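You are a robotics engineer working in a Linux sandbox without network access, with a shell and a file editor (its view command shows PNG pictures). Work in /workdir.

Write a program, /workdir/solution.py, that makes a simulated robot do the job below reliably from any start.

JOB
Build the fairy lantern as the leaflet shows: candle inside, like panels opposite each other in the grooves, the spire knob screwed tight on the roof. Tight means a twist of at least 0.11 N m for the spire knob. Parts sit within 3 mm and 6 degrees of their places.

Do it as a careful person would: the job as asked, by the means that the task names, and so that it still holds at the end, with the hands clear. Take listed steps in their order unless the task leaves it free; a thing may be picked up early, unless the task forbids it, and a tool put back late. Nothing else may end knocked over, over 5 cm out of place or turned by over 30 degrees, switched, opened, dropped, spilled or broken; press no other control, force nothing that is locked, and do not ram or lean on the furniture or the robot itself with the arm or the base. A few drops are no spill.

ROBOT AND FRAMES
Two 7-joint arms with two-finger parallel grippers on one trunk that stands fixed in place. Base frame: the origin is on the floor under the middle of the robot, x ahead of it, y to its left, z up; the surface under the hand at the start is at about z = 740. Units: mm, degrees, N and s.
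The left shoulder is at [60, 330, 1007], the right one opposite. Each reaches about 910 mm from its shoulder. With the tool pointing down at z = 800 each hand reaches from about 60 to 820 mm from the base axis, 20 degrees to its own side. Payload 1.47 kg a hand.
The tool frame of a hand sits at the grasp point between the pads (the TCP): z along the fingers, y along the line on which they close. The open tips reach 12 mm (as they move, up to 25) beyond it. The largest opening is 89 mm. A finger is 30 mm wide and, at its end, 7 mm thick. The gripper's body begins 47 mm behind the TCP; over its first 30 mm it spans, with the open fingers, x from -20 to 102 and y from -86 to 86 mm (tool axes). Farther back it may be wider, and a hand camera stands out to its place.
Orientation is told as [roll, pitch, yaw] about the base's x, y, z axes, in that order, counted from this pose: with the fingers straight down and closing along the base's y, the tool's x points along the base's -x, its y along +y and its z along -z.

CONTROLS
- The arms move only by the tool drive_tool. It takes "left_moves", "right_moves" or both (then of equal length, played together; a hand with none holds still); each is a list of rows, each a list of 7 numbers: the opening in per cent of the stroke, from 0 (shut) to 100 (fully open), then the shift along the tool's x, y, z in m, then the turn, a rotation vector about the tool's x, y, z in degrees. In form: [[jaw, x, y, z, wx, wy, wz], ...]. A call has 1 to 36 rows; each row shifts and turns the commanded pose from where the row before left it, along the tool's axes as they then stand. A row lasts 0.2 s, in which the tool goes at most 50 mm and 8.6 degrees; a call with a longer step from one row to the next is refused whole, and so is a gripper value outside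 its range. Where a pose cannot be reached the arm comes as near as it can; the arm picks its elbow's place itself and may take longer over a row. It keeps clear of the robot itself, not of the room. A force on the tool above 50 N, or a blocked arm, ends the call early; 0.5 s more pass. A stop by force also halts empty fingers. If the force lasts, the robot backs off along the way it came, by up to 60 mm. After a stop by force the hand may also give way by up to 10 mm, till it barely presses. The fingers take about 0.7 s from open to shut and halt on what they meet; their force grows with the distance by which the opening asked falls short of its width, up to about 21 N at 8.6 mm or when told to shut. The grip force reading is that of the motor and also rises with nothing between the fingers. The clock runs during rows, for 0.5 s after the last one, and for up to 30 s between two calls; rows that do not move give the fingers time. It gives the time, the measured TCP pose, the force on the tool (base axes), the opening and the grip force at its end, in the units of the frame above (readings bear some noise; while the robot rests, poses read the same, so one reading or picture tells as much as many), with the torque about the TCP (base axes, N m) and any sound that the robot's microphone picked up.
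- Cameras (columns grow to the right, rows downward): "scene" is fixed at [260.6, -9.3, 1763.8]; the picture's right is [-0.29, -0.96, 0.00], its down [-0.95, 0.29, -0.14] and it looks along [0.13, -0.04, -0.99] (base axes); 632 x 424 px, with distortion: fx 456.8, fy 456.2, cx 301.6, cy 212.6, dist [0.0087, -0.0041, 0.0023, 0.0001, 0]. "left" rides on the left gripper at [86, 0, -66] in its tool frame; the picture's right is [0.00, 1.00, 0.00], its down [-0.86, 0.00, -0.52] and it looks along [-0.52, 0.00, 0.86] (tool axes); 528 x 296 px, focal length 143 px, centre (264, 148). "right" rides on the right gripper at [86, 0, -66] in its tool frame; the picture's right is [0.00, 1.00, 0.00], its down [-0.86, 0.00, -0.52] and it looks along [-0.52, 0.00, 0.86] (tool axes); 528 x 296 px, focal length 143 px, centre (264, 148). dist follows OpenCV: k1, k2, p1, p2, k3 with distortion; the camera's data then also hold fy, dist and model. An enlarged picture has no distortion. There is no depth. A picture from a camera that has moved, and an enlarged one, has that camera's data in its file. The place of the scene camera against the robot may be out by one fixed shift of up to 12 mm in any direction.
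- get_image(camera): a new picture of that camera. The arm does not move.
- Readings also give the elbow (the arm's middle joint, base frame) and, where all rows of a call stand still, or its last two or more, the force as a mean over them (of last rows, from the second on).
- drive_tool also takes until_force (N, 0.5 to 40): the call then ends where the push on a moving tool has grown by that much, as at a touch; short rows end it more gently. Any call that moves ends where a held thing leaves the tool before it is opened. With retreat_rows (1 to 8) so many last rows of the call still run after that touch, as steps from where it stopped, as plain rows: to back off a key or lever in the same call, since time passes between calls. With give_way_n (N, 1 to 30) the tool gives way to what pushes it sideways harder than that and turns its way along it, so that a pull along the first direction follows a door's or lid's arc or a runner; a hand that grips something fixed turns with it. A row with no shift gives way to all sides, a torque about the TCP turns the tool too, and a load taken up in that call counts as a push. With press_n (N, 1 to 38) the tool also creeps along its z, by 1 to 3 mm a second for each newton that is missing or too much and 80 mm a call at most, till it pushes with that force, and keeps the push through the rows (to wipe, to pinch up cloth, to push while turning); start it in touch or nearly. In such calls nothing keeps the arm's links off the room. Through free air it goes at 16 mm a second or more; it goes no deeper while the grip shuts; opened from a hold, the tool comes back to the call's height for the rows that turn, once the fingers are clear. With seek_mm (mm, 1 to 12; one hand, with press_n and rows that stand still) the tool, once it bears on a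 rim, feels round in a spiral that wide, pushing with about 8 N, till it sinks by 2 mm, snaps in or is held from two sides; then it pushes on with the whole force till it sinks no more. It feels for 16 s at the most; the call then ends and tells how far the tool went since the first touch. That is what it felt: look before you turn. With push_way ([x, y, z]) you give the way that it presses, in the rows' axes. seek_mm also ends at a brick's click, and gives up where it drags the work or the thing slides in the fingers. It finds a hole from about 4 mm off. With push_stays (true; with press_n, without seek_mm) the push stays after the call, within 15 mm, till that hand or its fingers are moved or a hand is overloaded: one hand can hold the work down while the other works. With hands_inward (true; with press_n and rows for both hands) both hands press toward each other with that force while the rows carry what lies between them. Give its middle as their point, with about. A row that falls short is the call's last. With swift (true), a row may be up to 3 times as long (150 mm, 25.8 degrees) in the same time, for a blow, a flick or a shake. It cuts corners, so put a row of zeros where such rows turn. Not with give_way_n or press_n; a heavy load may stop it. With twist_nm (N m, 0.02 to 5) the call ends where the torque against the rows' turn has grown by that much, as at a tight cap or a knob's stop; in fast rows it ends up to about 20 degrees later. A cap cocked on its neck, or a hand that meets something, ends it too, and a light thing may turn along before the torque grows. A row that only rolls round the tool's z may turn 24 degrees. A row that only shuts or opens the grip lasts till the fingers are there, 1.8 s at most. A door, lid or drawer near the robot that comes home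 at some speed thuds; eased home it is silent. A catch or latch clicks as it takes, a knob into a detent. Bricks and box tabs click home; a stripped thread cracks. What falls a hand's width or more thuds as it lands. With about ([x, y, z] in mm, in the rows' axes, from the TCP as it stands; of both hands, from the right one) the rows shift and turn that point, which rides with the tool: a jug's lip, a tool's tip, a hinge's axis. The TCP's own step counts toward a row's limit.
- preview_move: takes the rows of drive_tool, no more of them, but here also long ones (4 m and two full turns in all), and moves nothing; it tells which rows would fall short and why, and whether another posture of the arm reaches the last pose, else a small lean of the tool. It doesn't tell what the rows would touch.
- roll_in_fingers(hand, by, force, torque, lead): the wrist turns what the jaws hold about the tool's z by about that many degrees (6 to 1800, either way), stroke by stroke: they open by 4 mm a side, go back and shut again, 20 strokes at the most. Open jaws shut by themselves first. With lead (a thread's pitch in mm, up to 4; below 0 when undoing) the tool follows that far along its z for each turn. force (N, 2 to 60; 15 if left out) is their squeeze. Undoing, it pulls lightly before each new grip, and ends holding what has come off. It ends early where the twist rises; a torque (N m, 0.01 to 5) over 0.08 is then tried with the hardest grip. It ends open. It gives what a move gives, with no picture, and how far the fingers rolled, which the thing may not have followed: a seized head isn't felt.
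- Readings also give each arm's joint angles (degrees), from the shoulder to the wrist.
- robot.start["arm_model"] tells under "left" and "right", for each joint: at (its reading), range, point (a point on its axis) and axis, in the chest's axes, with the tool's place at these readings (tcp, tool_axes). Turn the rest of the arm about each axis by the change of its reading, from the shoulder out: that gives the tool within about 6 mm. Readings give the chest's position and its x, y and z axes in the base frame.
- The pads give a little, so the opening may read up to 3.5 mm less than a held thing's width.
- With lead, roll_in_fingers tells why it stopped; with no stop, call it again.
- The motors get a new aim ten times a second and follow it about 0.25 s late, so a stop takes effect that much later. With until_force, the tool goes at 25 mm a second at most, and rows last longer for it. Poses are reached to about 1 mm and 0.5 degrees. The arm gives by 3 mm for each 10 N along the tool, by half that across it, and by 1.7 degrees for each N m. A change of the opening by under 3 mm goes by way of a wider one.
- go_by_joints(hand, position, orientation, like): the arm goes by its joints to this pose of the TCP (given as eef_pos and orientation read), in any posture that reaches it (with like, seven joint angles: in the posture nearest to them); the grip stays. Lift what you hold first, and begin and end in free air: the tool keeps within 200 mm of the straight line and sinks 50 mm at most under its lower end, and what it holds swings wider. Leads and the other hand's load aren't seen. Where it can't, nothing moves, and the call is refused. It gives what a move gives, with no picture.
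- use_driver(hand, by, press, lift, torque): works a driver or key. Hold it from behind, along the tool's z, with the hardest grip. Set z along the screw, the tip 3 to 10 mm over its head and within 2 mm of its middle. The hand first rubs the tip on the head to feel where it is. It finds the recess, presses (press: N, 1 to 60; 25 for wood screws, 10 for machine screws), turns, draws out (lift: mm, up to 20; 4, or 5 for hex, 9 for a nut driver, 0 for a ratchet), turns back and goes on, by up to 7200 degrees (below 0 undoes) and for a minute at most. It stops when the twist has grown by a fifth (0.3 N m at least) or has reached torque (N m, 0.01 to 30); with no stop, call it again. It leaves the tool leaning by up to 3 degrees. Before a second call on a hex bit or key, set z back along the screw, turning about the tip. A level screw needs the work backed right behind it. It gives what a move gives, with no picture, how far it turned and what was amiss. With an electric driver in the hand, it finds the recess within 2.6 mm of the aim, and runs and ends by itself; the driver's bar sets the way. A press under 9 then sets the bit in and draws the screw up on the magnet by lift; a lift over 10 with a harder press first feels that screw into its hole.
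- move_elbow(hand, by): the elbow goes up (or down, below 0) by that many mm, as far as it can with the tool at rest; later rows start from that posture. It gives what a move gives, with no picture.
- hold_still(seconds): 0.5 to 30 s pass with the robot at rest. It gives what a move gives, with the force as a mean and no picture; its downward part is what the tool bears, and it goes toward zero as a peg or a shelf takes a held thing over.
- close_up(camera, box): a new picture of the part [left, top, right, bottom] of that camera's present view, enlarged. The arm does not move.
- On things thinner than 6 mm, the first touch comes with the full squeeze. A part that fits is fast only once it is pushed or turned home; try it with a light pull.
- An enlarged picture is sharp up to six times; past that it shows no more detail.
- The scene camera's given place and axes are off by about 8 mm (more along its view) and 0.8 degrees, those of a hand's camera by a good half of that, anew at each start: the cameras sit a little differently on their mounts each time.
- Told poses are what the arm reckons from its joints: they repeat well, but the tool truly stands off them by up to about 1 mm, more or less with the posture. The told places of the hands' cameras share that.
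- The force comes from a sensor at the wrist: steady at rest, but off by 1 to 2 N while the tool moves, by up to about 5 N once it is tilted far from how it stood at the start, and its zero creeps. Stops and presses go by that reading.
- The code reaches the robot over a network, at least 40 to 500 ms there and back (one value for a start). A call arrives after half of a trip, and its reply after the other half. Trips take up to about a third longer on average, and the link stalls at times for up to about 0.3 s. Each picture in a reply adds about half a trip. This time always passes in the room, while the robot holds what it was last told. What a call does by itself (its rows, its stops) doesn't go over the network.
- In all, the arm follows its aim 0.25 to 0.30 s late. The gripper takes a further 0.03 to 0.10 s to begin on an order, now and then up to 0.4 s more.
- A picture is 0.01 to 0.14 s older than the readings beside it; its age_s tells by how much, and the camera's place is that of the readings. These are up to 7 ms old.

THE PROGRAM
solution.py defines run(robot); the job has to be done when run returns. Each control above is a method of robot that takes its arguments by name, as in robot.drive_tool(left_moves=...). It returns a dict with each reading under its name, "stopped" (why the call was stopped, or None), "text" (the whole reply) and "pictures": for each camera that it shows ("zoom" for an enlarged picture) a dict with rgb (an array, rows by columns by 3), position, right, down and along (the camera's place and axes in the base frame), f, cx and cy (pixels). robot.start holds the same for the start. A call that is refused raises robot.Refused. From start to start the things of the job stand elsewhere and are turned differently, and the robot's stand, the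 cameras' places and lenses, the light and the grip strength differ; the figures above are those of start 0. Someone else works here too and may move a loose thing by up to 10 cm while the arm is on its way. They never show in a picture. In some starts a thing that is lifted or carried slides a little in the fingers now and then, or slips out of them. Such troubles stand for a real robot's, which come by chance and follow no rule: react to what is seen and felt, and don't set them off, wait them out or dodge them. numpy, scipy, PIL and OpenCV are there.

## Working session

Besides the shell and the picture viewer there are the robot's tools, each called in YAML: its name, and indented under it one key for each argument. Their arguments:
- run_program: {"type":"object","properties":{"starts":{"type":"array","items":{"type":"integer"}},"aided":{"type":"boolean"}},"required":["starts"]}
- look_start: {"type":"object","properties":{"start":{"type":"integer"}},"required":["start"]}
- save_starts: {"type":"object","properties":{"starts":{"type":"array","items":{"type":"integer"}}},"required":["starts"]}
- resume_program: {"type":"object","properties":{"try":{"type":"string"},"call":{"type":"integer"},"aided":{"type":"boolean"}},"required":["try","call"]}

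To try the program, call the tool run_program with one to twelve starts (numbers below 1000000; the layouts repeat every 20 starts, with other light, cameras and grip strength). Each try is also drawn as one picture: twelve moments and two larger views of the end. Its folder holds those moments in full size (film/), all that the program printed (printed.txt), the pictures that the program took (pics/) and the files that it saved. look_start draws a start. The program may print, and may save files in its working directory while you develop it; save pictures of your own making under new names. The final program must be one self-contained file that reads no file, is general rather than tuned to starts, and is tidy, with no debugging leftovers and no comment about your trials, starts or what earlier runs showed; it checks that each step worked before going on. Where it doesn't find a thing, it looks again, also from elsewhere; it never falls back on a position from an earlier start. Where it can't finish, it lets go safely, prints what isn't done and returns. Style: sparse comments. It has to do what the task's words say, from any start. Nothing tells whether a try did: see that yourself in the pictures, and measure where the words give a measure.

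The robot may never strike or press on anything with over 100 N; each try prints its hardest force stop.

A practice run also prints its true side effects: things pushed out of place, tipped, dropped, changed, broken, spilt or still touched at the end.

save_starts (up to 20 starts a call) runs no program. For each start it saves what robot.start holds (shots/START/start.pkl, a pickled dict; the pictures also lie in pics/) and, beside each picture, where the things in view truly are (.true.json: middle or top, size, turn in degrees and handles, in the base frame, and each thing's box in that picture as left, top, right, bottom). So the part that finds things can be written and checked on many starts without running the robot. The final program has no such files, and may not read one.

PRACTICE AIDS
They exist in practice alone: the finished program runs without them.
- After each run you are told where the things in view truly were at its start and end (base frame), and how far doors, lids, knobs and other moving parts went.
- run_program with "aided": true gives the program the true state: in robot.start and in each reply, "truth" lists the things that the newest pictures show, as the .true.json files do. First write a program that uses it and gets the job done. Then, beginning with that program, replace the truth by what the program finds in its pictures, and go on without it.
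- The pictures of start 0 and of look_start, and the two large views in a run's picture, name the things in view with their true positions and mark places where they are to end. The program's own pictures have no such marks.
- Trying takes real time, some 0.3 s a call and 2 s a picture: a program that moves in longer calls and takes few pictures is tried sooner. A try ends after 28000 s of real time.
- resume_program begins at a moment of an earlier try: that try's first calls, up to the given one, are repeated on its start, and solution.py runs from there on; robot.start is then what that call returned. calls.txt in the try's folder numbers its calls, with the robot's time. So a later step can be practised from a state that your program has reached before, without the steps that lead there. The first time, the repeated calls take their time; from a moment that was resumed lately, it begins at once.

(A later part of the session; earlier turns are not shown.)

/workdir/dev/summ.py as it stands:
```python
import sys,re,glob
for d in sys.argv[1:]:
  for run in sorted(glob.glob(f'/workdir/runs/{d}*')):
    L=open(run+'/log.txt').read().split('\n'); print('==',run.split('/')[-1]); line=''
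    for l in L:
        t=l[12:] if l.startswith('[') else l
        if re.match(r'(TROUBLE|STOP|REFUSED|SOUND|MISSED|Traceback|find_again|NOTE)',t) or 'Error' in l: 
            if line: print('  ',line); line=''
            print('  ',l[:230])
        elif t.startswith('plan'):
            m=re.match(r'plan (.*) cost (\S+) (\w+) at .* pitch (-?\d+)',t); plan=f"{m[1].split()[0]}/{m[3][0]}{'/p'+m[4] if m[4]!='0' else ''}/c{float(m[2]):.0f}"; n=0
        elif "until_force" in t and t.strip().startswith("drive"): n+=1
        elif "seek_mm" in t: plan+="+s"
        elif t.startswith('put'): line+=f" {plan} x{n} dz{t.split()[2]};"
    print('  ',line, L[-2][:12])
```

run_program:
  starts: [202,203,204,206,207,209,210,212,213,214,216,217]
  aided: true

```text
start 202: the program ran to its end; ended at 942 s after 420 calls; force stops 0; side effects: none; picture: runs/014_start202/film.png
truly, at the start (base frame, mm): electric candle middle [299.0, 29.0, 777.0], turned -106.0 degrees; grooved post middle [330.0, 95.0, 813.0], turned -90.0 degrees; grooved post middle [400.0, 95.0, 813.0], turned -90.0 degrees; grooved post middle [470.0, 95.0, 813.0], turned -90.0 degrees; grooved post middle [540.0, 95.0, 813.0], turned -90.0 degrees; moon panel middle [327.0, 197.0, 803.0], turned -90.0 degrees; star panel middle [397.0, 197.0, 803.0], turned -90.0 degrees; moon panel middle [537.0, 197.0, 803.0], turned -90.0 degrees; star panel middle [467.0, 197.0, 803.0], turned -90.0 degrees; lantern roof middle [472.0, -247.0, 785.0], turned 8.0 degrees; spire knob middle [362.0, -234.0, 770.0], turned 146.0 degrees; lantern base middle [445.0, -65.0, 761.0], turned -90.0 degrees; lantern project board middle [435.0, -65.0, 754.0], turned -90.0 degrees; lantern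 leaflet middle [766.0, -50.0, 873.0], turned -75.0 degrees; purple t-shirt middle [625.0, 444.0, 775.0], its own corners (two of the hem, then the upper outer ends) [[668.0, 444.0, 745.0], [625.0, 460.0, 745.0], [576.0, 524.0, 745.0], [636.0, 338.0, 747.0]], the middle of its top edge [575.0, 419.0, 745.0], 20% lying open; shirt basket middle [620.0, 440.0, 765.0], turned -90.0 degrees
truly, at the end (base frame, mm): electric candle middle [446.0, -66.0, 791.0], turned -136.0 degrees; grooved post middle [403.0, -22.0, 821.0], turned -90.0 degrees; grooved post middle [402.0, -108.0, 821.0], turned -1.0 degrees; grooved post middle [489.0, -23.0, 821.0], turned -91.0 degrees; grooved post middle [488.0, -109.0, 821.0], turned 180.0 degrees; moon panel middle [402.0, -65.0, 820.0], turned -91.0 degrees; star panel middle [446.0, -22.0, 820.0], turned -2.0 degrees; moon panel middle [488.0, -67.0, 820.0], turned -91.0 degrees; star panel middle [445.0, -109.0, 820.0], turned -1.0 degrees; lantern roof middle [446.0, -66.0, 905.0], turned -92.0 degrees; spire knob middle [446.0, -66.0, 950.0], turned -142.0 degrees; green t-shirt middle [615.0, -574.0, 775.0], its own corners (two of the hem, then the upper outer ends) [[572.0, -574.0, 745.0], [615.0, -590.0, 745.0], [664.0, -654.0, 745.0], [604.0, -468.0, 747.0]], the middle of its top edge [665.0, -549.0, 745.0], 20% lying open; shirt basket middle [620.0, -570.0, 765.0], turned -90.0 degrees; purple t-shirt middle [625.0, 444.0, 775.0], its own corners (two of the hem, then the upper outer ends) [[668.0, 444.0, 745.0], [625.0, 460.0, 745.0], [576.0, 524.0, 745.0], [636.0, 338.0, 747.0]], the middle of its top edge [575.0, 419.0, 745.0], 20% lying open; shirt basket middle [620.0, 440.0, 765.0], turned -90.0 degrees
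Trying again: a roof sits 3.3 mm and 0.5 degrees off.
Trying again: a roof sits 3.6 mm and 0.3 degrees off.
The lantern is built.
t 942 calls 420 cpu 78

start 203: the program ran to its end; ended at 919 s after 443 calls; force stops 0; side effects: none; picture: runs/014_start203/film.png
truly, at the start (base frame, mm): electric candle middle [308.0, -177.0, 777.0], turned -80.0 degrees; grooved post middle [330.0, 95.0, 813.0], turned -90.0 degrees; grooved post middle [400.0, 95.0, 813.0], turned -90.0 degrees; grooved post middle [470.0, 95.0, 813.0], turned -90.0 degrees; grooved post middle [540.0, 95.0, 813.0], turned -90.0 degrees; moon panel middle [327.0, 197.0, 803.0], turned -90.0 degrees; star panel middle [397.0, 197.0, 803.0], turned -90.0 degrees; moon panel middle [537.0, 197.0, 803.0], turned -90.0 degrees; star panel middle [467.0, 197.0, 803.0], turned -90.0 degrees; lantern roof middle [460.0, -337.0, 785.0], turned 103.0 degrees; spire knob middle [258.0, -158.0, 759.0], turned 14.0 degrees; lantern base middle [445.0, -65.0, 761.0], turned -90.0 degrees; lantern project board middle [435.0, -65.0, 754.0], turned -90.0 degrees; lantern leaflet middle [770.0, -99.0, 873.0], turned -84.0 degrees
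truly, at the end (base frame, mm): electric candle middle [446.0, -65.0, 791.0], turned -169.0 degrees; grooved post middle [488.0, -108.0, 821.0], turned 180.0 degrees; grooved post middle [402.0, -22.0, 821.0], turned -91.0 degrees; grooved post middle [488.0, -22.0, 821.0], turned -89.0 degrees; grooved post middle [402.0, -108.0, 821.0], turned 0.0 degrees; moon panel middle [403.0, -66.0, 820.0], turned 90.0 degrees; star panel middle [445.0, -23.0, 820.0], turned 0.0 degrees; moon panel middle [488.0, -66.0, 820.0], turned -90.0 degrees; star panel middle [445.0, -108.0, 820.0], turned 0.0 degrees; lantern roof middle [445.0, -66.0, 905.0], turned -90.0 degrees; spire knob middle [140.0, -107.0, 55.0], turned -56.0 degrees; green t-shirt middle [616.0, -574.0, 775.0], its own corners (two of the hem, then the upper outer ends) [[572.0, -574.0, 745.0], [615.0, -590.0, 745.0], [664.0, -654.0, 745.0], [605.0, -468.0, 747.0]], the middle of its top edge [666.0, -549.0, 745.0], 20% lying open; shirt basket middle [620.0, -570.0, 765.0], turned -90.0 degrees; purple t-shirt middle [625.0, 444.0, 775.0], its own corners (two of the hem, then the upper outer ends) [[668.0, 444.0, 745.0], [625.0, 460.0, 745.0], [576.0, 524.0, 745.0], [636.0, 338.0, 747.0]], the middle of its top edge [574.0, 420.0, 745.0], 20% lying open; shirt basket middle [620.0, 440.0, 765.0], turned -90.0 degrees
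Trying again: a post is nowhere to be seen.
Trying again: a spire knob slipped out of the fingers.
Trying again: a spire knob is nowhere to be seen.
Trying again: a spire knob is nowhere to be seen.
Trying again: a spire knob is nowhere to be seen.
Trying again: a spire knob is nowhere to be seen.
Trying again: a spire knob is nowhere to be seen.
Trying again: a spire knob is nowhere to be seen.
Stopped, as a spire knob could not be built in. Not done: spire knob.
t 919 calls 443 cpu 90

start 204: the program ran to its end; ended at 1013 s after 403 calls; force stops 0; side effects: none; picture: runs/014_start204/film.png
truly, at the start (base frame, mm): electric candle middle [246.0, 47.0, 766.0], turned 179.0 degrees; grooved post middle [330.0, 195.0, 813.0], turned -90.0 degrees; grooved post middle [400.0, 195.0, 813.0], turned -90.0 degrees; grooved post middle [470.0, 195.0, 813.0], turned -90.0 degrees; grooved post middle [540.0, 195.0, 813.0], turned -90.0 degrees; moon panel middle [327.0, 297.0, 803.0], turned -90.0 degrees; star panel middle [397.0, 297.0, 803.0], turned -90.0 degrees; moon panel middle [537.0, 297.0, 803.0], turned -90.0 degrees; star panel middle [467.0, 297.0, 803.0], turned -90.0 degrees; lantern roof middle [537.0, -210.0, 785.0], turned 46.0 degrees; spire knob middle [418.0, -98.0, 770.0], turned -9.0 degrees; lantern base middle [445.0, 35.0, 761.0], turned -90.0 degrees; lantern project board middle [435.0, 35.0, 754.0], turned -90.0 degrees; lantern leaflet middle [776.0, -42.0, 873.0], turned -85.0 degrees
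truly, at the end (base frame, mm): electric candle middle [446.0, 36.0, 791.0], turned 87.0 degrees; grooved post middle [404.0, 80.0, 821.0], turned -1.0 degrees; grooved post middle [402.0, -6.0, 821.0], turned 0.0 degrees; grooved post middle [490.0, 79.0, 821.0], turned -91.0 degrees; grooved post middle [489.0, -7.0, 821.0], turned 89.0 degrees; moon panel middle [489.0, 37.0, 820.0], turned -90.0 degrees; star panel middle [448.0, 80.0, 820.0], turned 0.0 degrees; moon panel middle [403.0, 38.0, 820.0], turned 89.0 degrees; star panel middle [445.0, -7.0, 820.0], turned 0.0 degrees; lantern roof middle [447.0, 37.0, 905.0], turned -1.0 degrees; spire knob middle [447.0, 37.0, 950.0], turned -86.0 degrees; green t-shirt middle [615.0, -474.0, 775.0], its own corners (two of the hem, then the upper outer ends) [[572.0, -474.0, 745.0], [615.0, -490.0, 745.0], [664.0, -554.0, 745.0], [604.0, -368.0, 747.0]], the middle of its top edge [665.0, -449.0, 745.0], 20% lying open; shirt basket middle [620.0, -470.0, 765.0], turned -90.0 degrees; purple t-shirt middle [625.0, 544.0, 775.0], its own corners (two of the hem, then the upper outer ends) [[668.0, 544.0, 745.0], [625.0, 560.0, 745.0], [576.0, 624.0, 745.0], [636.0, 438.0, 747.0]], the middle of its top edge [575.0, 519.0, 745.0], 20% lying open; shirt basket middle [620.0, 540.0, 765.0], turned -90.0 degrees
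Trying again: a post slipped out of the fingers.
The lantern is built.
t 1013 calls 403 cpu 76

start 206: the program ran to its end; ended at 246 s after 129 calls; force stops 0; side effects: none; picture: runs/014_start206/film.png
truly, at the start (base frame, mm): electric candle middle [172.0, 216.0, 758.0], turned 83.0 degrees; grooved post middle [280.0, 245.0, 813.0], turned -90.0 degrees; grooved post middle [350.0, 245.0, 813.0], turned -90.0 degrees; grooved post middle [420.0, 245.0, 813.0], turned -90.0 degrees; grooved post middle [490.0, 245.0, 813.0], turned -90.0 degrees; moon panel middle [277.0, 347.0, 803.0], turned -90.0 degrees; star panel middle [347.0, 347.0, 803.0], turned -90.0 degrees; moon panel middle [487.0, 347.0, 803.0], turned -90.0 degrees; star panel middle [417.0, 347.0, 803.0], turned -90.0 degrees; lantern roof middle [471.0, -150.0, 785.0], turned 126.0 degrees; spire knob middle [206.0, 141.0, 762.0], turned -121.0 degrees; green t-shirt middle [565.0, -424.0, 775.0], its own corners (two of the hem, then the upper outer ends) [[522.0, -424.0, 745.0], [565.0, -440.0, 745.0], [614.0, -504.0, 745.0], [554.0, -318.0, 747.0]], the middle of its top edge [615.0, -399.0, 745.0], 20% lying open; shirt basket middle [570.0, -420.0, 765.0], turned -90.0 degrees; purple t-shirt middle [575.0, 594.0, 775.0], its own corners (two of the hem, then the upper outer ends) [[618.0, 594.0, 745.0], [575.0, 610.0, 745.0], [526.0, 674.0, 745.0], [586.0, 488.0, 747.0]], the middle of its top edge [525.0, 569.0, 745.0], 20% lying open; shirt basket middle [570.0, 590.0, 765.0], turned -90.0 degrees; folded teal t-shirt middle [830.0, -380.0, 771.0], turned -89.0 degrees
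truly, at the end (base frame, mm): electric candle middle [172.0, 216.0, 758.0], turned 83.0 degrees; grooved post middle [280.0, 245.0, 813.0], turned -90.0 degrees; grooved post middle [350.0, 245.0, 813.0], turned -90.0 degrees; grooved post middle [420.0, 245.0, 813.0], turned -90.0 degrees; grooved post middle [490.0, 245.0, 813.0], turned -90.0 degrees; moon panel middle [277.0, 347.0, 803.0], turned -90.0 degrees; star panel middle [347.0, 347.0, 803.0], turned -90.0 degrees; moon panel middle [487.0, 347.0, 803.0], turned -90.0 degrees; star panel middle [417.0, 347.0, 803.0], turned -90.0 degrees; lantern roof middle [471.0, -150.0, 785.0], turned 126.0 degrees; spire knob middle [206.0, 141.0, 762.0], turned -121.0 degrees; green t-shirt middle [565.0, -424.0, 775.0], its own corners (two of the hem, then the upper outer ends) [[522.0, -424.0, 745.0], [565.0, -440.0, 745.0], [614.0, -504.0, 745.0], [554.0, -318.0, 747.0]], the middle of its top edge [615.0, -399.0, 745.0], 20% lying open; purple t-shirt middle [575.0, 594.0, 775.0], its own corners (two of the hem, then the upper outer ends) [[618.0, 594.0, 745.0], [575.0, 610.0, 745.0], [526.0, 674.0, 745.0], [586.0, 488.0, 747.0]], the middle of its top edge [525.0, 569.0, 745.0], 20% lying open; shirt basket middle [570.0, -420.0, 765.0], turned -90.0 degrees; shirt basket middle [570.0, 590.0, 765.0], turned -90.0 degrees; folded teal t-shirt middle [830.0, -380.0, 771.0], turned -89.0 degrees
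Trying again: the right arm does not reach its goal.
Trying again: the right arm does not reach its goal.
Trying again: the right arm does not reach its goal.
Trying again: the right arm does not reach its goal.
Trying again: the right arm does not reach its goal.
Trying again: the right arm does not reach its goal.
Trying again: the right arm does not reach its goal.
Stopped, as a candle could not be built in. Not done: candle, post, moon panel, star panel, roof, spire knob.
t 246 calls 129 cpu 51

start 207: the program ran to its end; ended at 911 s after 422 calls; force stops 0; side effects: none; picture: runs/014_start207/film.png
truly, at the start (base frame, mm): electric candle middle [394.0, -226.0, 777.0], turned -172.0 degrees; grooved post middle [330.0, 95.0, 813.0], turned -90.0 degrees; grooved post middle [400.0, 95.0, 813.0], turned -90.0 degrees; grooved post middle [470.0, 95.0, 813.0], turned -90.0 degrees; grooved post middle [540.0, 95.0, 813.0], turned -90.0 degrees; moon panel middle [327.0, 197.0, 803.0], turned -90.0 degrees; star panel middle [397.0, 197.0, 803.0], turned -90.0 degrees; moon panel middle [537.0, 197.0, 803.0], turned -90.0 degrees; star panel middle [467.0, 197.0, 803.0], turned -90.0 degrees; lantern roof middle [393.0, -366.0, 785.0], turned -54.0 degrees; spire knob middle [244.0, -227.0, 759.0], turned -175.0 degrees; lantern base middle [445.0, -65.0, 761.0], turned -90.0 degrees; lantern project board middle [435.0, -65.0, 754.0], turned -90.0 degrees; lantern leaflet middle [769.0, -85.0, 873.0], turned -91.0 degrees; purple t-shirt middle [625.0, 444.0, 775.0], its own corners (two of the hem, then the upper outer ends) [[668.0, 444.0, 745.0], [625.0, 460.0, 745.0], [576.0, 524.0, 745.0], [636.0, 338.0, 747.0]], the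 middle of its top edge [574.0, 420.0, 745.0], 20% lying open; shirt basket middle [620.0, 440.0, 765.0], turned -90.0 degrees
truly, at the end (base frame, mm): electric candle middle [445.0, -65.0, 791.0], turned 8.0 degrees; grooved post middle [488.0, -108.0, 821.0], turned 179.0 degrees; grooved post middle [403.0, -22.0, 821.0], turned -90.0 degrees; grooved post middle [489.0, -22.0, 821.0], turned -91.0 degrees; grooved post middle [402.0, -108.0, 821.0], turned -1.0 degrees; moon panel middle [402.0, -64.0, 820.0], turned -90.0 degrees; star panel middle [446.0, -22.0, 820.0], turned 0.0 degrees; moon panel middle [489.0, -66.0, 820.0], turned -90.0 degrees; star panel middle [445.0, -108.0, 820.0], turned 0.0 degrees; lantern roof middle [446.0, -65.0, 905.0], turned 179.0 degrees; spire knob middle [446.0, -65.0, 950.0], turned -69.0 degrees; green t-shirt middle [616.0, -574.0, 775.0], its own corners (two of the hem, then the upper outer ends) [[572.0, -574.0, 745.0], [615.0, -590.0, 745.0], [664.0, -654.0, 745.0], [605.0, -468.0, 747.0]], the middle of its top edge [666.0, -549.0, 745.0], 20% lying open; shirt basket middle [620.0, -570.0, 765.0], turned -90.0 degrees; purple t-shirt middle [625.0, 444.0, 775.0], its own corners (two of the hem, then the upper outer ends) [[668.0, 444.0, 745.0], [625.0, 460.0, 745.0], [576.0, 524.0, 745.0], [636.0, 338.0, 747.0]], the middle of its top edge [574.0, 420.0, 745.0], 20% lying open; shirt basket middle [620.0, 440.0, 765.0], turned -90.0 degrees
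Trying again: a post is nowhere to be seen.
Trying again: a post is nowhere to be seen.
The lantern is built.
t 911 calls 422 cpu 72

start 209: the program ran to its end; ended at 953 s after 402 calls; force stops 0; side effects: none; picture: runs/014_start209/film.png
truly, at the start (base frame, mm): electric candle middle [579.0, -19.0, 777.0], turned -86.0 degrees; grooved post middle [330.0, 145.0, 813.0], turned -90.0 degrees; grooved post middle [400.0, 145.0, 813.0], turned -90.0 degrees; grooved post middle [470.0, 145.0, 813.0], turned -90.0 degrees; grooved post middle [540.0, 145.0, 813.0], turned -90.0 degrees; moon panel middle [327.0, 247.0, 803.0], turned -90.0 degrees; star panel middle [397.0, 247.0, 803.0], turned -90.0 degrees; moon panel middle [537.0, 247.0, 803.0], turned -90.0 degrees; star panel middle [467.0, 247.0, 803.0], turned -90.0 degrees; lantern roof middle [535.0, -227.0, 785.0], turned -172.0 degrees; spire knob middle [409.0, -294.0, 770.0], turned -180.0 degrees; lantern base middle [445.0, -15.0, 761.0], turned -90.0 degrees; lantern project board middle [435.0, -15.0, 754.0], turned -90.0 degrees; lantern leaflet middle [764.0, 93.0, 873.0], turned -98.0 degrees
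truly, at the end (base frame, mm): electric candle middle [446.0, -14.0, 791.0], turned -57.0 degrees; grooved post middle [487.0, -58.0, 821.0], turned 89.0 degrees; grooved post middle [403.0, 29.0, 821.0], turned 0.0 degrees; grooved post middle [401.0, -57.0, 821.0], turned 0.0 degrees; grooved post middle [489.0, 28.0, 821.0], turned -91.0 degrees; moon panel middle [488.0, -15.0, 820.0], turned 90.0 degrees; star panel middle [446.0, 29.0, 820.0], turned 0.0 degrees; moon panel middle [402.0, -13.0, 820.0], turned -91.0 degrees; star panel middle [444.0, -58.0, 820.0], turned 0.0 degrees; lantern roof middle [446.0, -14.0, 905.0], turned -1.0 degrees; spire knob middle [446.0, -14.0, 950.0], turned -81.0 degrees; green t-shirt middle [615.0, -524.0, 775.0], its own corners (two of the hem, then the upper outer ends) [[572.0, -524.0, 745.0], [615.0, -540.0, 745.0], [664.0, -604.0, 745.0], [604.0, -418.0, 747.0]], the middle of its top edge [665.0, -499.0, 745.0], 20% lying open; shirt basket middle [620.0, -520.0, 765.0], turned -90.0 degrees; purple t-shirt middle [625.0, 494.0, 775.0], its own corners (two of the hem, then the upper outer ends) [[668.0, 494.0, 745.0], [625.0, 510.0, 745.0], [576.0, 574.0, 745.0], [636.0, 388.0, 747.0]], the middle of its top edge [575.0, 469.0, 745.0], 20% lying open; shirt basket middle [620.0, 490.0, 765.0], turned -90.0 degrees
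The lantern is built.
t 953 calls 402 cpu 68

start 210: the program ran to its end; ended at 1132 s after 438 calls; force stops 0; side effects: none; picture: runs/014_start210/film.png
truly, at the start (base frame, mm): electric candle middle [291.0, 67.0, 777.0], turned -149.0 degrees; grooved post middle [280.0, 195.0, 813.0], turned -90.0 degrees; grooved post middle [350.0, 195.0, 813.0], turned -90.0 degrees; grooved post middle [420.0, 195.0, 813.0], turned -90.0 degrees; grooved post middle [490.0, 195.0, 813.0], turned -90.0 degrees; moon panel middle [277.0, 297.0, 803.0], turned -90.0 degrees; star panel middle [347.0, 297.0, 803.0], turned -90.0 degrees; moon panel middle [487.0, 297.0, 803.0], turned -90.0 degrees; star panel middle [417.0, 297.0, 803.0], turned -90.0 degrees; lantern roof middle [460.0, -215.0, 785.0], turned -164.0 degrees; spire knob middle [293.0, -275.0, 770.0], turned -54.0 degrees; lantern base middle [395.0, 35.0, 761.0], turned -90.0 degrees; lantern project board middle [385.0, 35.0, 754.0], turned -90.0 degrees; purple t-shirt middle [575.0, 544.0, 775.0], its own corners (two of the hem, then the upper outer ends) [[618.0, 544.0, 745.0], [575.0, 560.0, 745.0], [526.0, 624.0, 745.0], [586.0, 438.0, 747.0]], the middle of its top edge [525.0, 519.0, 745.0], 20% lying open; shirt basket middle [570.0, 540.0, 765.0], turned -90.0 degrees; lantern leaflet middle [724.0, 17.0, 873.0], turned -81.0 degrees
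truly, at the end (base frame, mm): electric candle middle [395.0, 34.0, 791.0], turned -137.0 degrees; grooved post middle [352.0, 78.0, 821.0], turned -89.0 degrees; grooved post middle [438.0, 77.0, 821.0], turned -90.0 degrees; grooved post middle [352.0, -8.0, 821.0], turned -1.0 degrees; grooved post middle [438.0, -9.0, 821.0], turned 90.0 degrees; moon panel middle [438.0, 34.0, 820.0], turned -90.0 degrees; star panel middle [396.0, 77.0, 820.0], turned 179.0 degrees; moon panel middle [352.0, 35.0, 820.0], turned -90.0 degrees; star panel middle [394.0, -9.0, 820.0], turned 0.0 degrees; lantern roof middle [395.0, 34.0, 905.0], turned 89.0 degrees; spire knob middle [395.0, 34.0, 950.0], turned -6.0 degrees; green t-shirt middle [565.0, -474.0, 775.0], its own corners (two of the hem, then the upper outer ends) [[522.0, -474.0, 745.0], [565.0, -490.0, 745.0], [614.0, -554.0, 745.0], [554.0, -368.0, 747.0]], the middle of its top edge [615.0, -449.0, 745.0], 20% lying open; shirt basket middle [570.0, -470.0, 765.0], turned -90.0 degrees; purple t-shirt middle [575.0, 544.0, 775.0], its own corners (two of the hem, then the upper outer ends) [[618.0, 544.0, 745.0], [575.0, 560.0, 745.0], [526.0, 624.0, 745.0], [586.0, 438.0, 747.0]], the middle of its top edge [525.0, 519.0, 745.0], 20% lying open; shirt basket middle [570.0, 540.0, 765.0], turned -90.0 degrees; folded teal t-shirt middle [830.0, -430.0, 771.0], turned -89.0 degrees
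Trying again: a candle is not where it was.
Trying again: the right arm does not reach its goal.
Trying again: the right arm does not reach its goal.
Trying again: the right arm does not reach its goal.
Trying again: the right arm does not reach its goal.
Trying again: the right arm does not reach its goal.
Trying again: the right arm does not reach its goal.
The lantern is built.
t 1132 calls 438 cpu 94

start 212: the program ran to its end; ended at 91 s after 53 calls; force stops 0; side effects: none; picture: runs/014_start212/film.png
truly, at the start (base frame, mm): electric candle middle [327.0, 103.0, 758.0], turned -88.0 degrees; grooved post middle [430.0, 95.0, 813.0], turned -90.0 degrees; grooved post middle [500.0, 95.0, 813.0], turned -90.0 degrees; grooved post middle [570.0, 95.0, 813.0], turned -90.0 degrees; grooved post middle [640.0, 95.0, 813.0], turned -90.0 degrees; moon panel middle [427.0, 197.0, 803.0], turned -90.0 degrees; star panel middle [497.0, 197.0, 803.0], turned -90.0 degrees; moon panel middle [637.0, 197.0, 803.0], turned -90.0 degrees; star panel middle [567.0, 197.0, 803.0], turned -90.0 degrees; lantern roof middle [580.0, -340.0, 785.0], turned 175.0 degrees; spire knob middle [652.0, -152.0, 770.0], turned -128.0 degrees; lantern base middle [545.0, -65.0, 761.0], turned -90.0 degrees; lantern project board middle [535.0, -65.0, 754.0], turned -90.0 degrees
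truly, at the end (base frame, mm): electric candle middle [327.0, 103.0, 758.0], turned -88.0 degrees; grooved post middle [430.0, 95.0, 813.0], turned -90.0 degrees; grooved post middle [500.0, 95.0, 813.0], turned -90.0 degrees; grooved post middle [570.0, 95.0, 813.0], turned -90.0 degrees; grooved post middle [640.0, 95.0, 813.0], turned -90.0 degrees; moon panel middle [427.0, 197.0, 803.0], turned -90.0 degrees; star panel middle [497.0, 197.0, 803.0], turned -90.0 degrees; moon panel middle [637.0, 197.0, 803.0], turned -90.0 degrees; star panel middle [567.0, 197.0, 803.0], turned -90.0 degrees; lantern roof middle [580.0, -340.0, 785.0], turned 175.0 degrees; spire knob middle [652.0, -152.0, 770.0], turned -128.0 degrees; green t-shirt middle [716.0, -574.0, 775.0], its own corners (two of the hem, then the upper outer ends) [[672.0, -574.0, 745.0], [715.0, -590.0, 745.0], [764.0, -654.0, 745.0], [705.0, -468.0, 747.0]], the middle of its top edge [766.0, -549.0, 745.0], 20% lying open; shirt basket middle [720.0, -570.0, 765.0], turned -90.0 degrees
Stopped, as the left arm does not reach its goal. Not done: candle, post, moon panel, star panel, roof, spire knob.
t 91 calls 53 cpu 3

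start 213: the program ran to its end; ended at 913 s after 389 calls; force stops 0; side effects: none; picture: runs/014_start213/film.png
truly, at the start (base frame, mm): electric candle middle [303.0, 31.0, 766.0], turned 122.0 degrees; grooved post middle [380.0, 195.0, 813.0], turned -90.0 degrees; grooved post middle [450.0, 195.0, 813.0], turned -90.0 degrees; grooved post middle [520.0, 195.0, 813.0], turned -90.0 degrees; grooved post middle [590.0, 195.0, 813.0], turned -90.0 degrees; moon panel middle [377.0, 297.0, 803.0], turned -90.0 degrees; star panel middle [447.0, 297.0, 803.0], turned -90.0 degrees; moon panel middle [587.0, 297.0, 803.0], turned -90.0 degrees; star panel middle [517.0, 297.0, 803.0], turned -90.0 degrees; lantern roof middle [504.0, -165.0, 785.0], turned 140.0 degrees; spire knob middle [290.0, -165.0, 759.0], turned -99.0 degrees; lantern base middle [495.0, 35.0, 761.0], turned -90.0 degrees; lantern project board middle [485.0, 35.0, 754.0], turned -90.0 degrees; purple t-shirt middle [675.0, 544.0, 775.0], its own corners (two of the hem, then the upper outer ends) [[718.0, 544.0, 745.0], [675.0, 560.0, 745.0], [626.0, 624.0, 745.0], [686.0, 438.0, 747.0]], the middle of its top edge [625.0, 519.0, 745.0], 20% lying open; shirt basket middle [670.0, 540.0, 765.0], turned -90.0 degrees
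truly, at the end (base frame, mm): electric candle middle [494.0, 35.0, 791.0], turned 32.0 degrees; grooved post middle [537.0, -8.0, 821.0], turned 90.0 degrees; grooved post middle [451.0, -8.0, 821.0], turned 90.0 degrees; grooved post middle [451.0, 78.0, 821.0], turned -88.0 degrees; grooved post middle [537.0, 79.0, 821.0], turned -90.0 degrees; moon panel middle [537.0, 35.0, 820.0], turned 90.0 degrees; star panel middle [494.0, -8.0, 820.0], turned 1.0 degrees; moon panel middle [451.0, 36.0, 820.0], turned -90.0 degrees; star panel middle [494.0, 79.0, 820.0], turned 0.0 degrees; lantern roof middle [495.0, 35.0, 905.0], turned 180.0 degrees; spire knob middle [495.0, 35.0, 950.0], turned 16.0 degrees; green t-shirt middle [665.0, -474.0, 775.0], its own corners (two of the hem, then the upper outer ends) [[622.0, -474.0, 745.0], [665.0, -490.0, 745.0], [714.0, -554.0, 745.0], [654.0, -368.0, 747.0]], the middle of its top edge [715.0, -449.0, 745.0], 20% lying open; shirt basket middle [670.0, -470.0, 765.0], turned -90.0 degrees; purple t-shirt middle [675.0, 544.0, 775.0], its own corners (two of the hem, then the upper outer ends) [[718.0, 544.0, 745.0], [675.0, 560.0, 745.0], [626.0, 624.0, 745.0], [686.0, 438.0, 747.0]], the middle of its top edge [625.0, 519.0, 745.0], 20% lying open; shirt basket middle [670.0, 540.0, 765.0], turned -90.0 degrees
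Trying again: a roof was not gripped well.
The lantern is built.
t 913 calls 389 cpu 73

start 214: the program ran to its end; ended at 952 s after 407 calls; force stops 0; side effects: none; picture: runs/014_start214/film.png
truly, at the start (base frame, mm): electric candle middle [296.0, -220.0, 777.0], turned -30.0 degrees; grooved post middle [330.0, 45.0, 813.0], turned -90.0 degrees; grooved post middle [400.0, 45.0, 813.0], turned -90.0 degrees; grooved post middle [470.0, 45.0, 813.0], turned -90.0 degrees; grooved post middle [540.0, 45.0, 813.0], turned -90.0 degrees; moon panel middle [327.0, 147.0, 803.0], turned -90.0 degrees; star panel middle [397.0, 147.0, 803.0], turned -90.0 degrees; moon panel middle [537.0, 147.0, 803.0], turned -90.0 degrees; star panel middle [467.0, 147.0, 803.0], turned -90.0 degrees; lantern roof middle [457.0, -302.0, 785.0], turned 47.0 degrees; spire knob middle [292.0, -307.0, 770.0], turned 121.0 degrees; lantern base middle [445.0, -115.0, 761.0], turned -90.0 degrees; lantern project board middle [435.0, -115.0, 754.0], turned -90.0 degrees; purple t-shirt middle [625.0, 394.0, 775.0], its own corners (two of the hem, then the upper outer ends) [[668.0, 394.0, 745.0], [625.0, 410.0, 745.0], [576.0, 474.0, 745.0], [636.0, 288.0, 747.0]], the middle of its top edge [574.0, 370.0, 745.0], 20% lying open; lantern leaflet middle [770.0, -72.0, 873.0], turned -84.0 degrees; shirt basket middle [620.0, 390.0, 765.0], turned -90.0 degrees
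truly, at the end (base frame, mm): electric candle middle [445.0, -115.0, 791.0], turned -150.0 degrees; grooved post middle [489.0, -158.0, 821.0], turned 180.0 degrees; grooved post middle [489.0, -72.0, 821.0], turned -90.0 degrees; grooved post middle [402.0, -158.0, 821.0], turned 1.0 degrees; grooved post middle [403.0, -72.0, 821.0], turned -89.0 degrees; moon panel middle [402.0, -114.0, 820.0], turned -90.0 degrees; star panel middle [446.0, -72.0, 820.0], turned 0.0 degrees; moon panel middle [489.0, -114.0, 820.0], turned -90.0 degrees; star panel middle [446.0, -158.0, 820.0], turned 0.0 degrees; lantern roof middle [446.0, -115.0, 905.0], turned -91.0 degrees; spire knob middle [446.0, -115.0, 950.0], turned -91.0 degrees; green t-shirt middle [616.0, -624.0, 775.0], its own corners (two of the hem, then the upper outer ends) [[572.0, -624.0, 745.0], [615.0, -640.0, 745.0], [664.0, -704.0, 745.0], [605.0, -518.0, 747.0]], the middle of its top edge [666.0, -599.0, 745.0], 20% lying open; shirt basket middle [620.0, -620.0, 765.0], turned -90.0 degrees; purple t-shirt middle [625.0, 394.0, 775.0], its own corners (two of the hem, then the upper outer ends) [[668.0, 394.0, 745.0], [625.0, 410.0, 745.0], [576.0, 474.0, 745.0], [636.0, 288.0, 747.0]], the middle of its top edge [574.0, 370.0, 745.0], 20% lying open
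Trying again: the left arm does not reach its goal.
Trying again: the left arm does not reach its goal.
Trying again: the left arm does not reach its goal.
The lantern is built.
t 952 calls 407 cpu 85

start 216: the program ran to its end; ended at 96 s after 53 calls; force stops 0; side effects: none; picture: runs/014_start216/film.png
truly, at the start (base frame, mm): electric candle middle [327.0, -96.0, 758.0], turned -87.0 degrees; grooved post middle [430.0, 45.0, 813.0], turned -90.0 degrees; grooved post middle [500.0, 45.0, 813.0], turned -90.0 degrees; grooved post middle [570.0, 45.0, 813.0], turned -90.0 degrees; grooved post middle [640.0, 45.0, 813.0], turned -90.0 degrees; moon panel middle [427.0, 147.0, 803.0], turned -90.0 degrees; star panel middle [497.0, 147.0, 803.0], turned -90.0 degrees; moon panel middle [637.0, 147.0, 803.0], turned -90.0 degrees; star panel middle [567.0, 147.0, 803.0], turned -90.0 degrees; lantern roof middle [621.0, -359.0, 785.0], turned -116.0 degrees; spire knob middle [356.0, -260.0, 762.0], turned -95.0 degrees; lantern base middle [545.0, -115.0, 761.0], turned -90.0 degrees; lantern project board middle [535.0, -115.0, 754.0], turned -90.0 degrees
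truly, at the end (base frame, mm): electric candle middle [327.0, -96.0, 758.0], turned -87.0 degrees; grooved post middle [430.0, 45.0, 813.0], turned -90.0 degrees; grooved post middle [500.0, 45.0, 813.0], turned -90.0 degrees; grooved post middle [570.0, 45.0, 813.0], turned -90.0 degrees; grooved post middle [640.0, 45.0, 813.0], turned -90.0 degrees; moon panel middle [427.0, 147.0, 803.0], turned -90.0 degrees; star panel middle [497.0, 147.0, 803.0], turned -90.0 degrees; moon panel middle [637.0, 147.0, 803.0], turned -90.0 degrees; star panel middle [567.0, 147.0, 803.0], turned -90.0 degrees; lantern roof middle [621.0, -359.0, 785.0], turned -116.0 degrees; spire knob middle [356.0, -260.0, 762.0], turned -95.0 degrees; green t-shirt middle [716.0, -624.0, 775.0], its own corners (two of the hem, then the upper outer ends) [[672.0, -624.0, 745.0], [715.0, -640.0, 745.0], [764.0, -704.0, 745.0], [705.0, -518.0, 747.0]], the middle of its top edge [766.0, -599.0, 745.0], 20% lying open; shirt basket middle [720.0, -620.0, 765.0], turned -90.0 degrees
Stopped, as the left arm does not reach its goal. Not done: candle, post, moon panel, star panel, roof, spire knob.
t 96 calls 53 cpu 3

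start 217: the program ran to its end; ended at 936 s after 381 calls; force stops 0; side effects: none; picture: runs/014_start217/film.png
truly, at the start (base frame, mm): electric candle middle [501.0, -67.0, 777.0], turned 91.0 degrees; grooved post middle [330.0, 195.0, 813.0], turned -90.0 degrees; grooved post middle [400.0, 195.0, 813.0], turned -90.0 degrees; grooved post middle [470.0, 195.0, 813.0], turned -90.0 degrees; grooved post middle [540.0, 195.0, 813.0], turned -90.0 degrees; moon panel middle [327.0, 297.0, 803.0], turned -90.0 degrees; star panel middle [397.0, 297.0, 803.0], turned -90.0 degrees; moon panel middle [537.0, 297.0, 803.0], turned -90.0 degrees; star panel middle [467.0, 297.0, 803.0], turned -90.0 degrees; lantern roof middle [454.0, -170.0, 785.0], turned -81.0 degrees; spire knob middle [352.0, -92.0, 770.0], turned -147.0 degrees; lantern base middle [445.0, 35.0, 761.0], turned -90.0 degrees; lantern project board middle [435.0, 35.0, 754.0], turned -90.0 degrees; lantern leaflet middle [729.0, 86.0, 873.0], turned -90.0 degrees; purple t-shirt middle [625.0, 544.0, 775.0], its own corners (two of the hem, then the upper outer ends) [[668.0, 544.0, 745.0], [625.0, 560.0, 745.0], [576.0, 624.0, 745.0], [636.0, 438.0, 747.0]], the middle of its top edge [575.0, 519.0, 745.0], 20% lying open; shirt basket middle [620.0, 540.0, 765.0], turned -90.0 degrees
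truly, at the end (base frame, mm): electric candle middle [445.0, 35.0, 791.0], turned -89.0 degrees; grooved post middle [401.0, 78.0, 821.0], turned 0.0 degrees; grooved post middle [488.0, 77.0, 821.0], turned -90.0 degrees; grooved post middle [488.0, -9.0, 821.0], turned 90.0 degrees; grooved post middle [402.0, -8.0, 821.0], turned 0.0 degrees; moon panel middle [488.0, 34.0, 820.0], turned 91.0 degrees; star panel middle [445.0, 78.0, 820.0], turned 0.0 degrees; moon panel middle [401.0, 35.0, 820.0], turned 90.0 degrees; star panel middle [445.0, -9.0, 820.0], turned 0.0 degrees; lantern roof middle [445.0, 34.0, 905.0], turned -90.0 degrees; spire knob middle [445.0, 34.0, 950.0], turned 87.0 degrees; green t-shirt middle [615.0, -474.0, 775.0], its own corners (two of the hem, then the upper outer ends) [[572.0, -474.0, 745.0], [615.0, -490.0, 745.0], [664.0, -554.0, 745.0], [604.0, -368.0, 747.0]], the middle of its top edge [665.0, -449.0, 745.0], 20% lying open; shirt basket middle [620.0, -470.0, 765.0], turned -90.0 degrees; purple t-shirt middle [625.0, 544.0, 775.0], its own corners (two of the hem, then the upper outer ends) [[668.0, 544.0, 745.0], [625.0, 560.0, 745.0], [576.0, 624.0, 745.0], [636.0, 438.0, 747.0]], the middle of its top edge [575.0, 519.0, 745.0], 20% lying open; shirt basket middle [620.0, 540.0, 765.0], turned -90.0 degrees
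The lantern is built.
t 936 calls 381 cpu 69
```

```bash
cd /workdir; python3 dev/summ.py 014 | cut -c1-250 | awk '!/MISSED/ || (++m%3==1)' | grep -v "TROUBLE in cross" | cut -c1-260
```

```text
== 014_start202
    candle/l/c20 x1 dz-0.2; post/l/c1 x1 dz0.7; post/l/c0 x1 dz0.5; post/l/c0 x1 dz0.4; post/l/c-0 x1 dz0.5; moon/l/c9 x1 dz0.8; moon/l/c21 x1 dz5.5; star/l/c11 x1 dz0.1; star/l/c10 x1 dz-0.2; roof/r/p15/c8 x1 dz3.3;
   [284   588] TROUBLE in inspect : a roof sits 3.3 mm and 0.5 degrees off
    roof/r/c13 x1 dz3.5;
   [305   628] TROUBLE in inspect : a roof sits 3.6 mm and 0.3 degrees off
    roof/l/c13 x1 dz0.7; spire/l/c31 x1 dz7.1; [418   936] 
== 014_start203
    candle/l/c19 x1 dz-0.6; post/l/c-1 x1 dz0.2; post/l/c0+s x1 dz-0.9; post/l/c-0+s x1 dz-2.1; post/l/c-0+s x1 dz-1.3; moon/l/c10 x1 dz3.8; moon/r/c22 x1 dz-0.7; star/l/c12 x1 dz-0.8; star/l/c12 x1 dz-0.4; roof/r/c3 x1 dz0.5;
   [333   692] STOP drive_tool stopped in row 8 (left hand): the held thing left the tool; the commanded pose is now the measured one
   [333   692] SOUND ['heard: thud']
   [356   736] TROUBLE in find_again : a spire knob is nowhere to be seen
          post [
== 014_start204
    candle/l/c16 x1 dz-0.1;
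   [ 97   230] STOP drive_tool stopped in row 11 (left hand): the held thing left the tool; the commanded pose is now the measured one
   [ 97   230] SOUND ['heard: thud']
   [101   237] find_again [532.  188.3 815.7] lean 0.4 yaw 35.4 | est-true [-1.  -1.7 -7.3] tilt 0 yaw -86.0 
    post/l/c3+s x1 dz-1.2; post/l/c5+s x1 dz-2.7; post/l/c6 x1 dz-0.2; post/l/p15/c6 x1 dz0.1; moon/l/c10 x1 dz4.5; moon/r/c23 x1 dz-0.2; star/l/c12 x1 dz0.6; star/l/c14 x1 dz5.9; roof/r/c4 x1 dz-0.4; spire/r/c41 x1 dz6.4; [402  1007] 
== 014_start206
   [ 73   144] MISSED [174.5 215.3 841.6] yaw 173 right tcp [199.7 248.5 924.9] yaw -146 tip [-0.  -0.1] w 56.8 F [-0.1 -0.1 -0.2] Mz 0.0 J [68 26 10 89 -5 65 46]
   [ 75   145] REFUSED go_by_joints it found no way there; nothing moved
   [ 84   161] REFUSED go_by_joints it found no way there; nothing moved
   [ 90   176] MISSED [174.5 215.3 841.6] yaw 173 right tcp [199.7 247.5 922.8] yaw -147 tip [-0.1  0. ] w 56.8 F [-0.2  0.1 -0.2] Mz 0.0 J [67 26 11 89 -6 65 46]
   [ 92   177] REFUSED go_by_joints it found no way there; nothing moved
   [101   193] REFUSED go_by_joints it found no way there; nothing moved
   [107   207] MISSED [174.1 215.3 841.6] yaw 173 right tcp [200.1 248.4 923. ] yaw -147 tip [0. 0.] w 56.8 F [ 0.2  0.2 -0.3] Mz 0.0 J [68 26 10 89 -5 65 46]
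   [109   208] REFUSED go_by_joints it found no way there; nothing moved
   [118   224] REFUSED go_by_joints it found no way there; nothing moved
   [124   238] MISSED [174.6 215.2 841.6] yaw 173 right tcp [198.7 247.3 922.6] yaw -146 tip [-0.1  0.3] w 56.8 F [-0.2  0.   0. ] Mz 0.0 J [67 26 12 89 -6 65 46]
   [126   239] REFUSED go_by_joints it found no way there; nothing moved
    [127   243] 
== 014_start207
    candle/r/c15 x1 dz-0.3; post/l/c-1 x1 dz-0.1; post/l/c1 x1 dz0.3; post/l/c-0 x1 dz0.3; post/l/c-0+s x1 dz0.3; moon/l/c9 x1 dz-0.1; moon/l/c20 x1 dz-0.2; star/l/c11 x1 dz-0.4; star/l/c10 x1 dz0.2; roof/r/c6 x1 dz0.4; spire/l/c38 x1 dz6.0; [420   9
== 014_start209
    candle/l/c16 x1 dz-0.2; post/l/c-0+s x1 dz-0.5; post/l/c0+s x1 dz0.3; post/l/c-1+s x1 dz0.0; post/l/c-1+s x1 dz0.0; moon/l/c10 x1 dz0.4; moon/r/c22 x1 dz-0.0; star/l/c12 x1 dz0.3; star/l/c13 x1 dz0.5; roof/r/c3 x1 dz-0.3; spire/r/c24 x1 dz6.8; [4
== 014_start210
   [ 72   178] TROUBLE in pick : a candle is not where it was
   [ 76   186] find_again [272.9 147.2 776.4] lean 0.6 yaw 0.0 | est-true [-0.1  0.2 -0.6] tilt 0 yaw -137.0 cpu 4.6
    candle/l/p-30/c48 x1 dz-0.7; post/l/c0 x1 dz0.4; post/l/c1+s x1 dz-0.4; post/l/c3+s x1 dz-3.6; post/r/c8+s x1 dz-2.6; moon/l/c10 x1 dz-0.3;
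   [221   548] REFUSED go_by_joints it found no way there; nothing moved
   [228   566] REFUSED go_by_joints it found no way there; nothing moved
   [229   573] MISSED [227.9 284.5 967.1] yaw 15 right tcp [236.4 281.7 968.4] yaw -10 tip [-0.2  0.1] w 88.7 F [ 0.  -0.2  0.9] Mz 0.02 J [ 51  40  38  67 -23  80 -84]
   [235   584] REFUSED go_by_joints it found no way there; nothing moved
   [242   602] REFUSED go_by_joints it found no way there; nothing moved
   [249   620] REFUSED go_by_joints it found no way there; nothing moved
   [250   627] MISSED [227.9 284.5 967.1] yaw 15 right tcp [236.2 281.9 968.6] yaw -10 tip [0.1 0.1] w 88.7 F [ 0.  -0.4  0.5] Mz 0.02 J [ 51  39  37  68 -23  79 -84]
   [256   638] REFUSED go_by_joints it found no way there; nothing moved
    moon/l/p-30/c55 x1 dz-0.3; star/l/c13 x1 dz0.4; star/r/c25 x1 dz-0.7; roof/r/c3 x1 dz-1.2; spire/l/c31 x1 dz6.9; [437  1126] 
== 014_start212
   [ 51    87] REFUSED go_by_joints it found no way there; nothing moved
    [ 51    87] 
== 014_start213
    candle/l/c19 x1 dz0.4; post/l/c0 x1 dz0.1; post/l/c1 x1 dz-0.4; post/l/c0+s x1 dz-0.2; post/l/c1+s x1 dz-2.4; moon/l/c10 x1 dz0.4; moon/l/c17 x1 dz0.3; star/l/c12 x1 dz3.5; star/l/c11 x1 dz-0.0;
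   [271   601] TROUBLE in pick : a roof was not gripped well
   [278   616] find_again [ 460.3 -195.9  784.6] lean 0.1 yaw -38.5 | est-true [ 0.3  0.1 -0.4] tilt 0 yaw 141.0 
    roof/r/c4 x1 dz0.5; spire/l/c28 x1 dz7.1; [387   908] 
== 014_start214
    candle/l/c19 x1 dz0.0; post/l/c0 x1 dz-0.1; post/l/c1 x1 dz0.7; post/l/c6 x1 dz0.1; post/l/c0+s x1 dz0.1; moon/l/c9 x1 dz0.4; moon/l/c14 x1 dz0.6; star/l/c11 x1 dz-0.5; star/l/c10 x1 dz-0.1; roof/r/c5 x1 dz0.2;
   [288   606] REFUSED go_by_joints it found no way there; nothing moved
   [289   612] MISSED [ 244.1 -293.1  929.5] yaw -15 left tcp [ 257.9 -289.3  992.9] yaw 25 tip [ 0.  -0.1] w 88.9 F [0.3 0.1 0.8] Mz 0.0 J [ 56  42  31  57 -20  86 -74]
   [295   624] REFUSED go_by_joints it found no way there; nothing moved
   [302   643] REFUSED go_by_joints it found no way there; nothing moved
    spire/r/c28 x1 dz6.4; [406   947] 
== 014_start216
   [ 50    92] MISSED [ 654.7 -110.4  970.9] yaw 92 left tcp [ 589.1 -112.6  970.1] yaw 92 tip [0. 0.] w 88.8 F [ 0.3  0.2 -0.2] Mz 0.0 J [ 40  60  -2  24   1  96 -48]
   [ 51    92] REFUSED go_by_joints it found no way there; nothing moved
    [ 51    92] 
== 014_start217
    candle/l/c19 x1 dz-0.3; post/l/c0+s x1 dz0.3; post/l/c-0 x1 dz0.2; post/l/c0 x1 dz0.4; post/l/c4+s x1 dz-5.0; moon/l/c10 x1 dz0.5; moon/r/c24 x1 dz1.1; star/l/c12 x1 dz0.5; star/l/c14 x1 dz3.9; roof/r/c3 x1 dz0.0; spire/l/c37 x1 dz6.3; [380   931
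```

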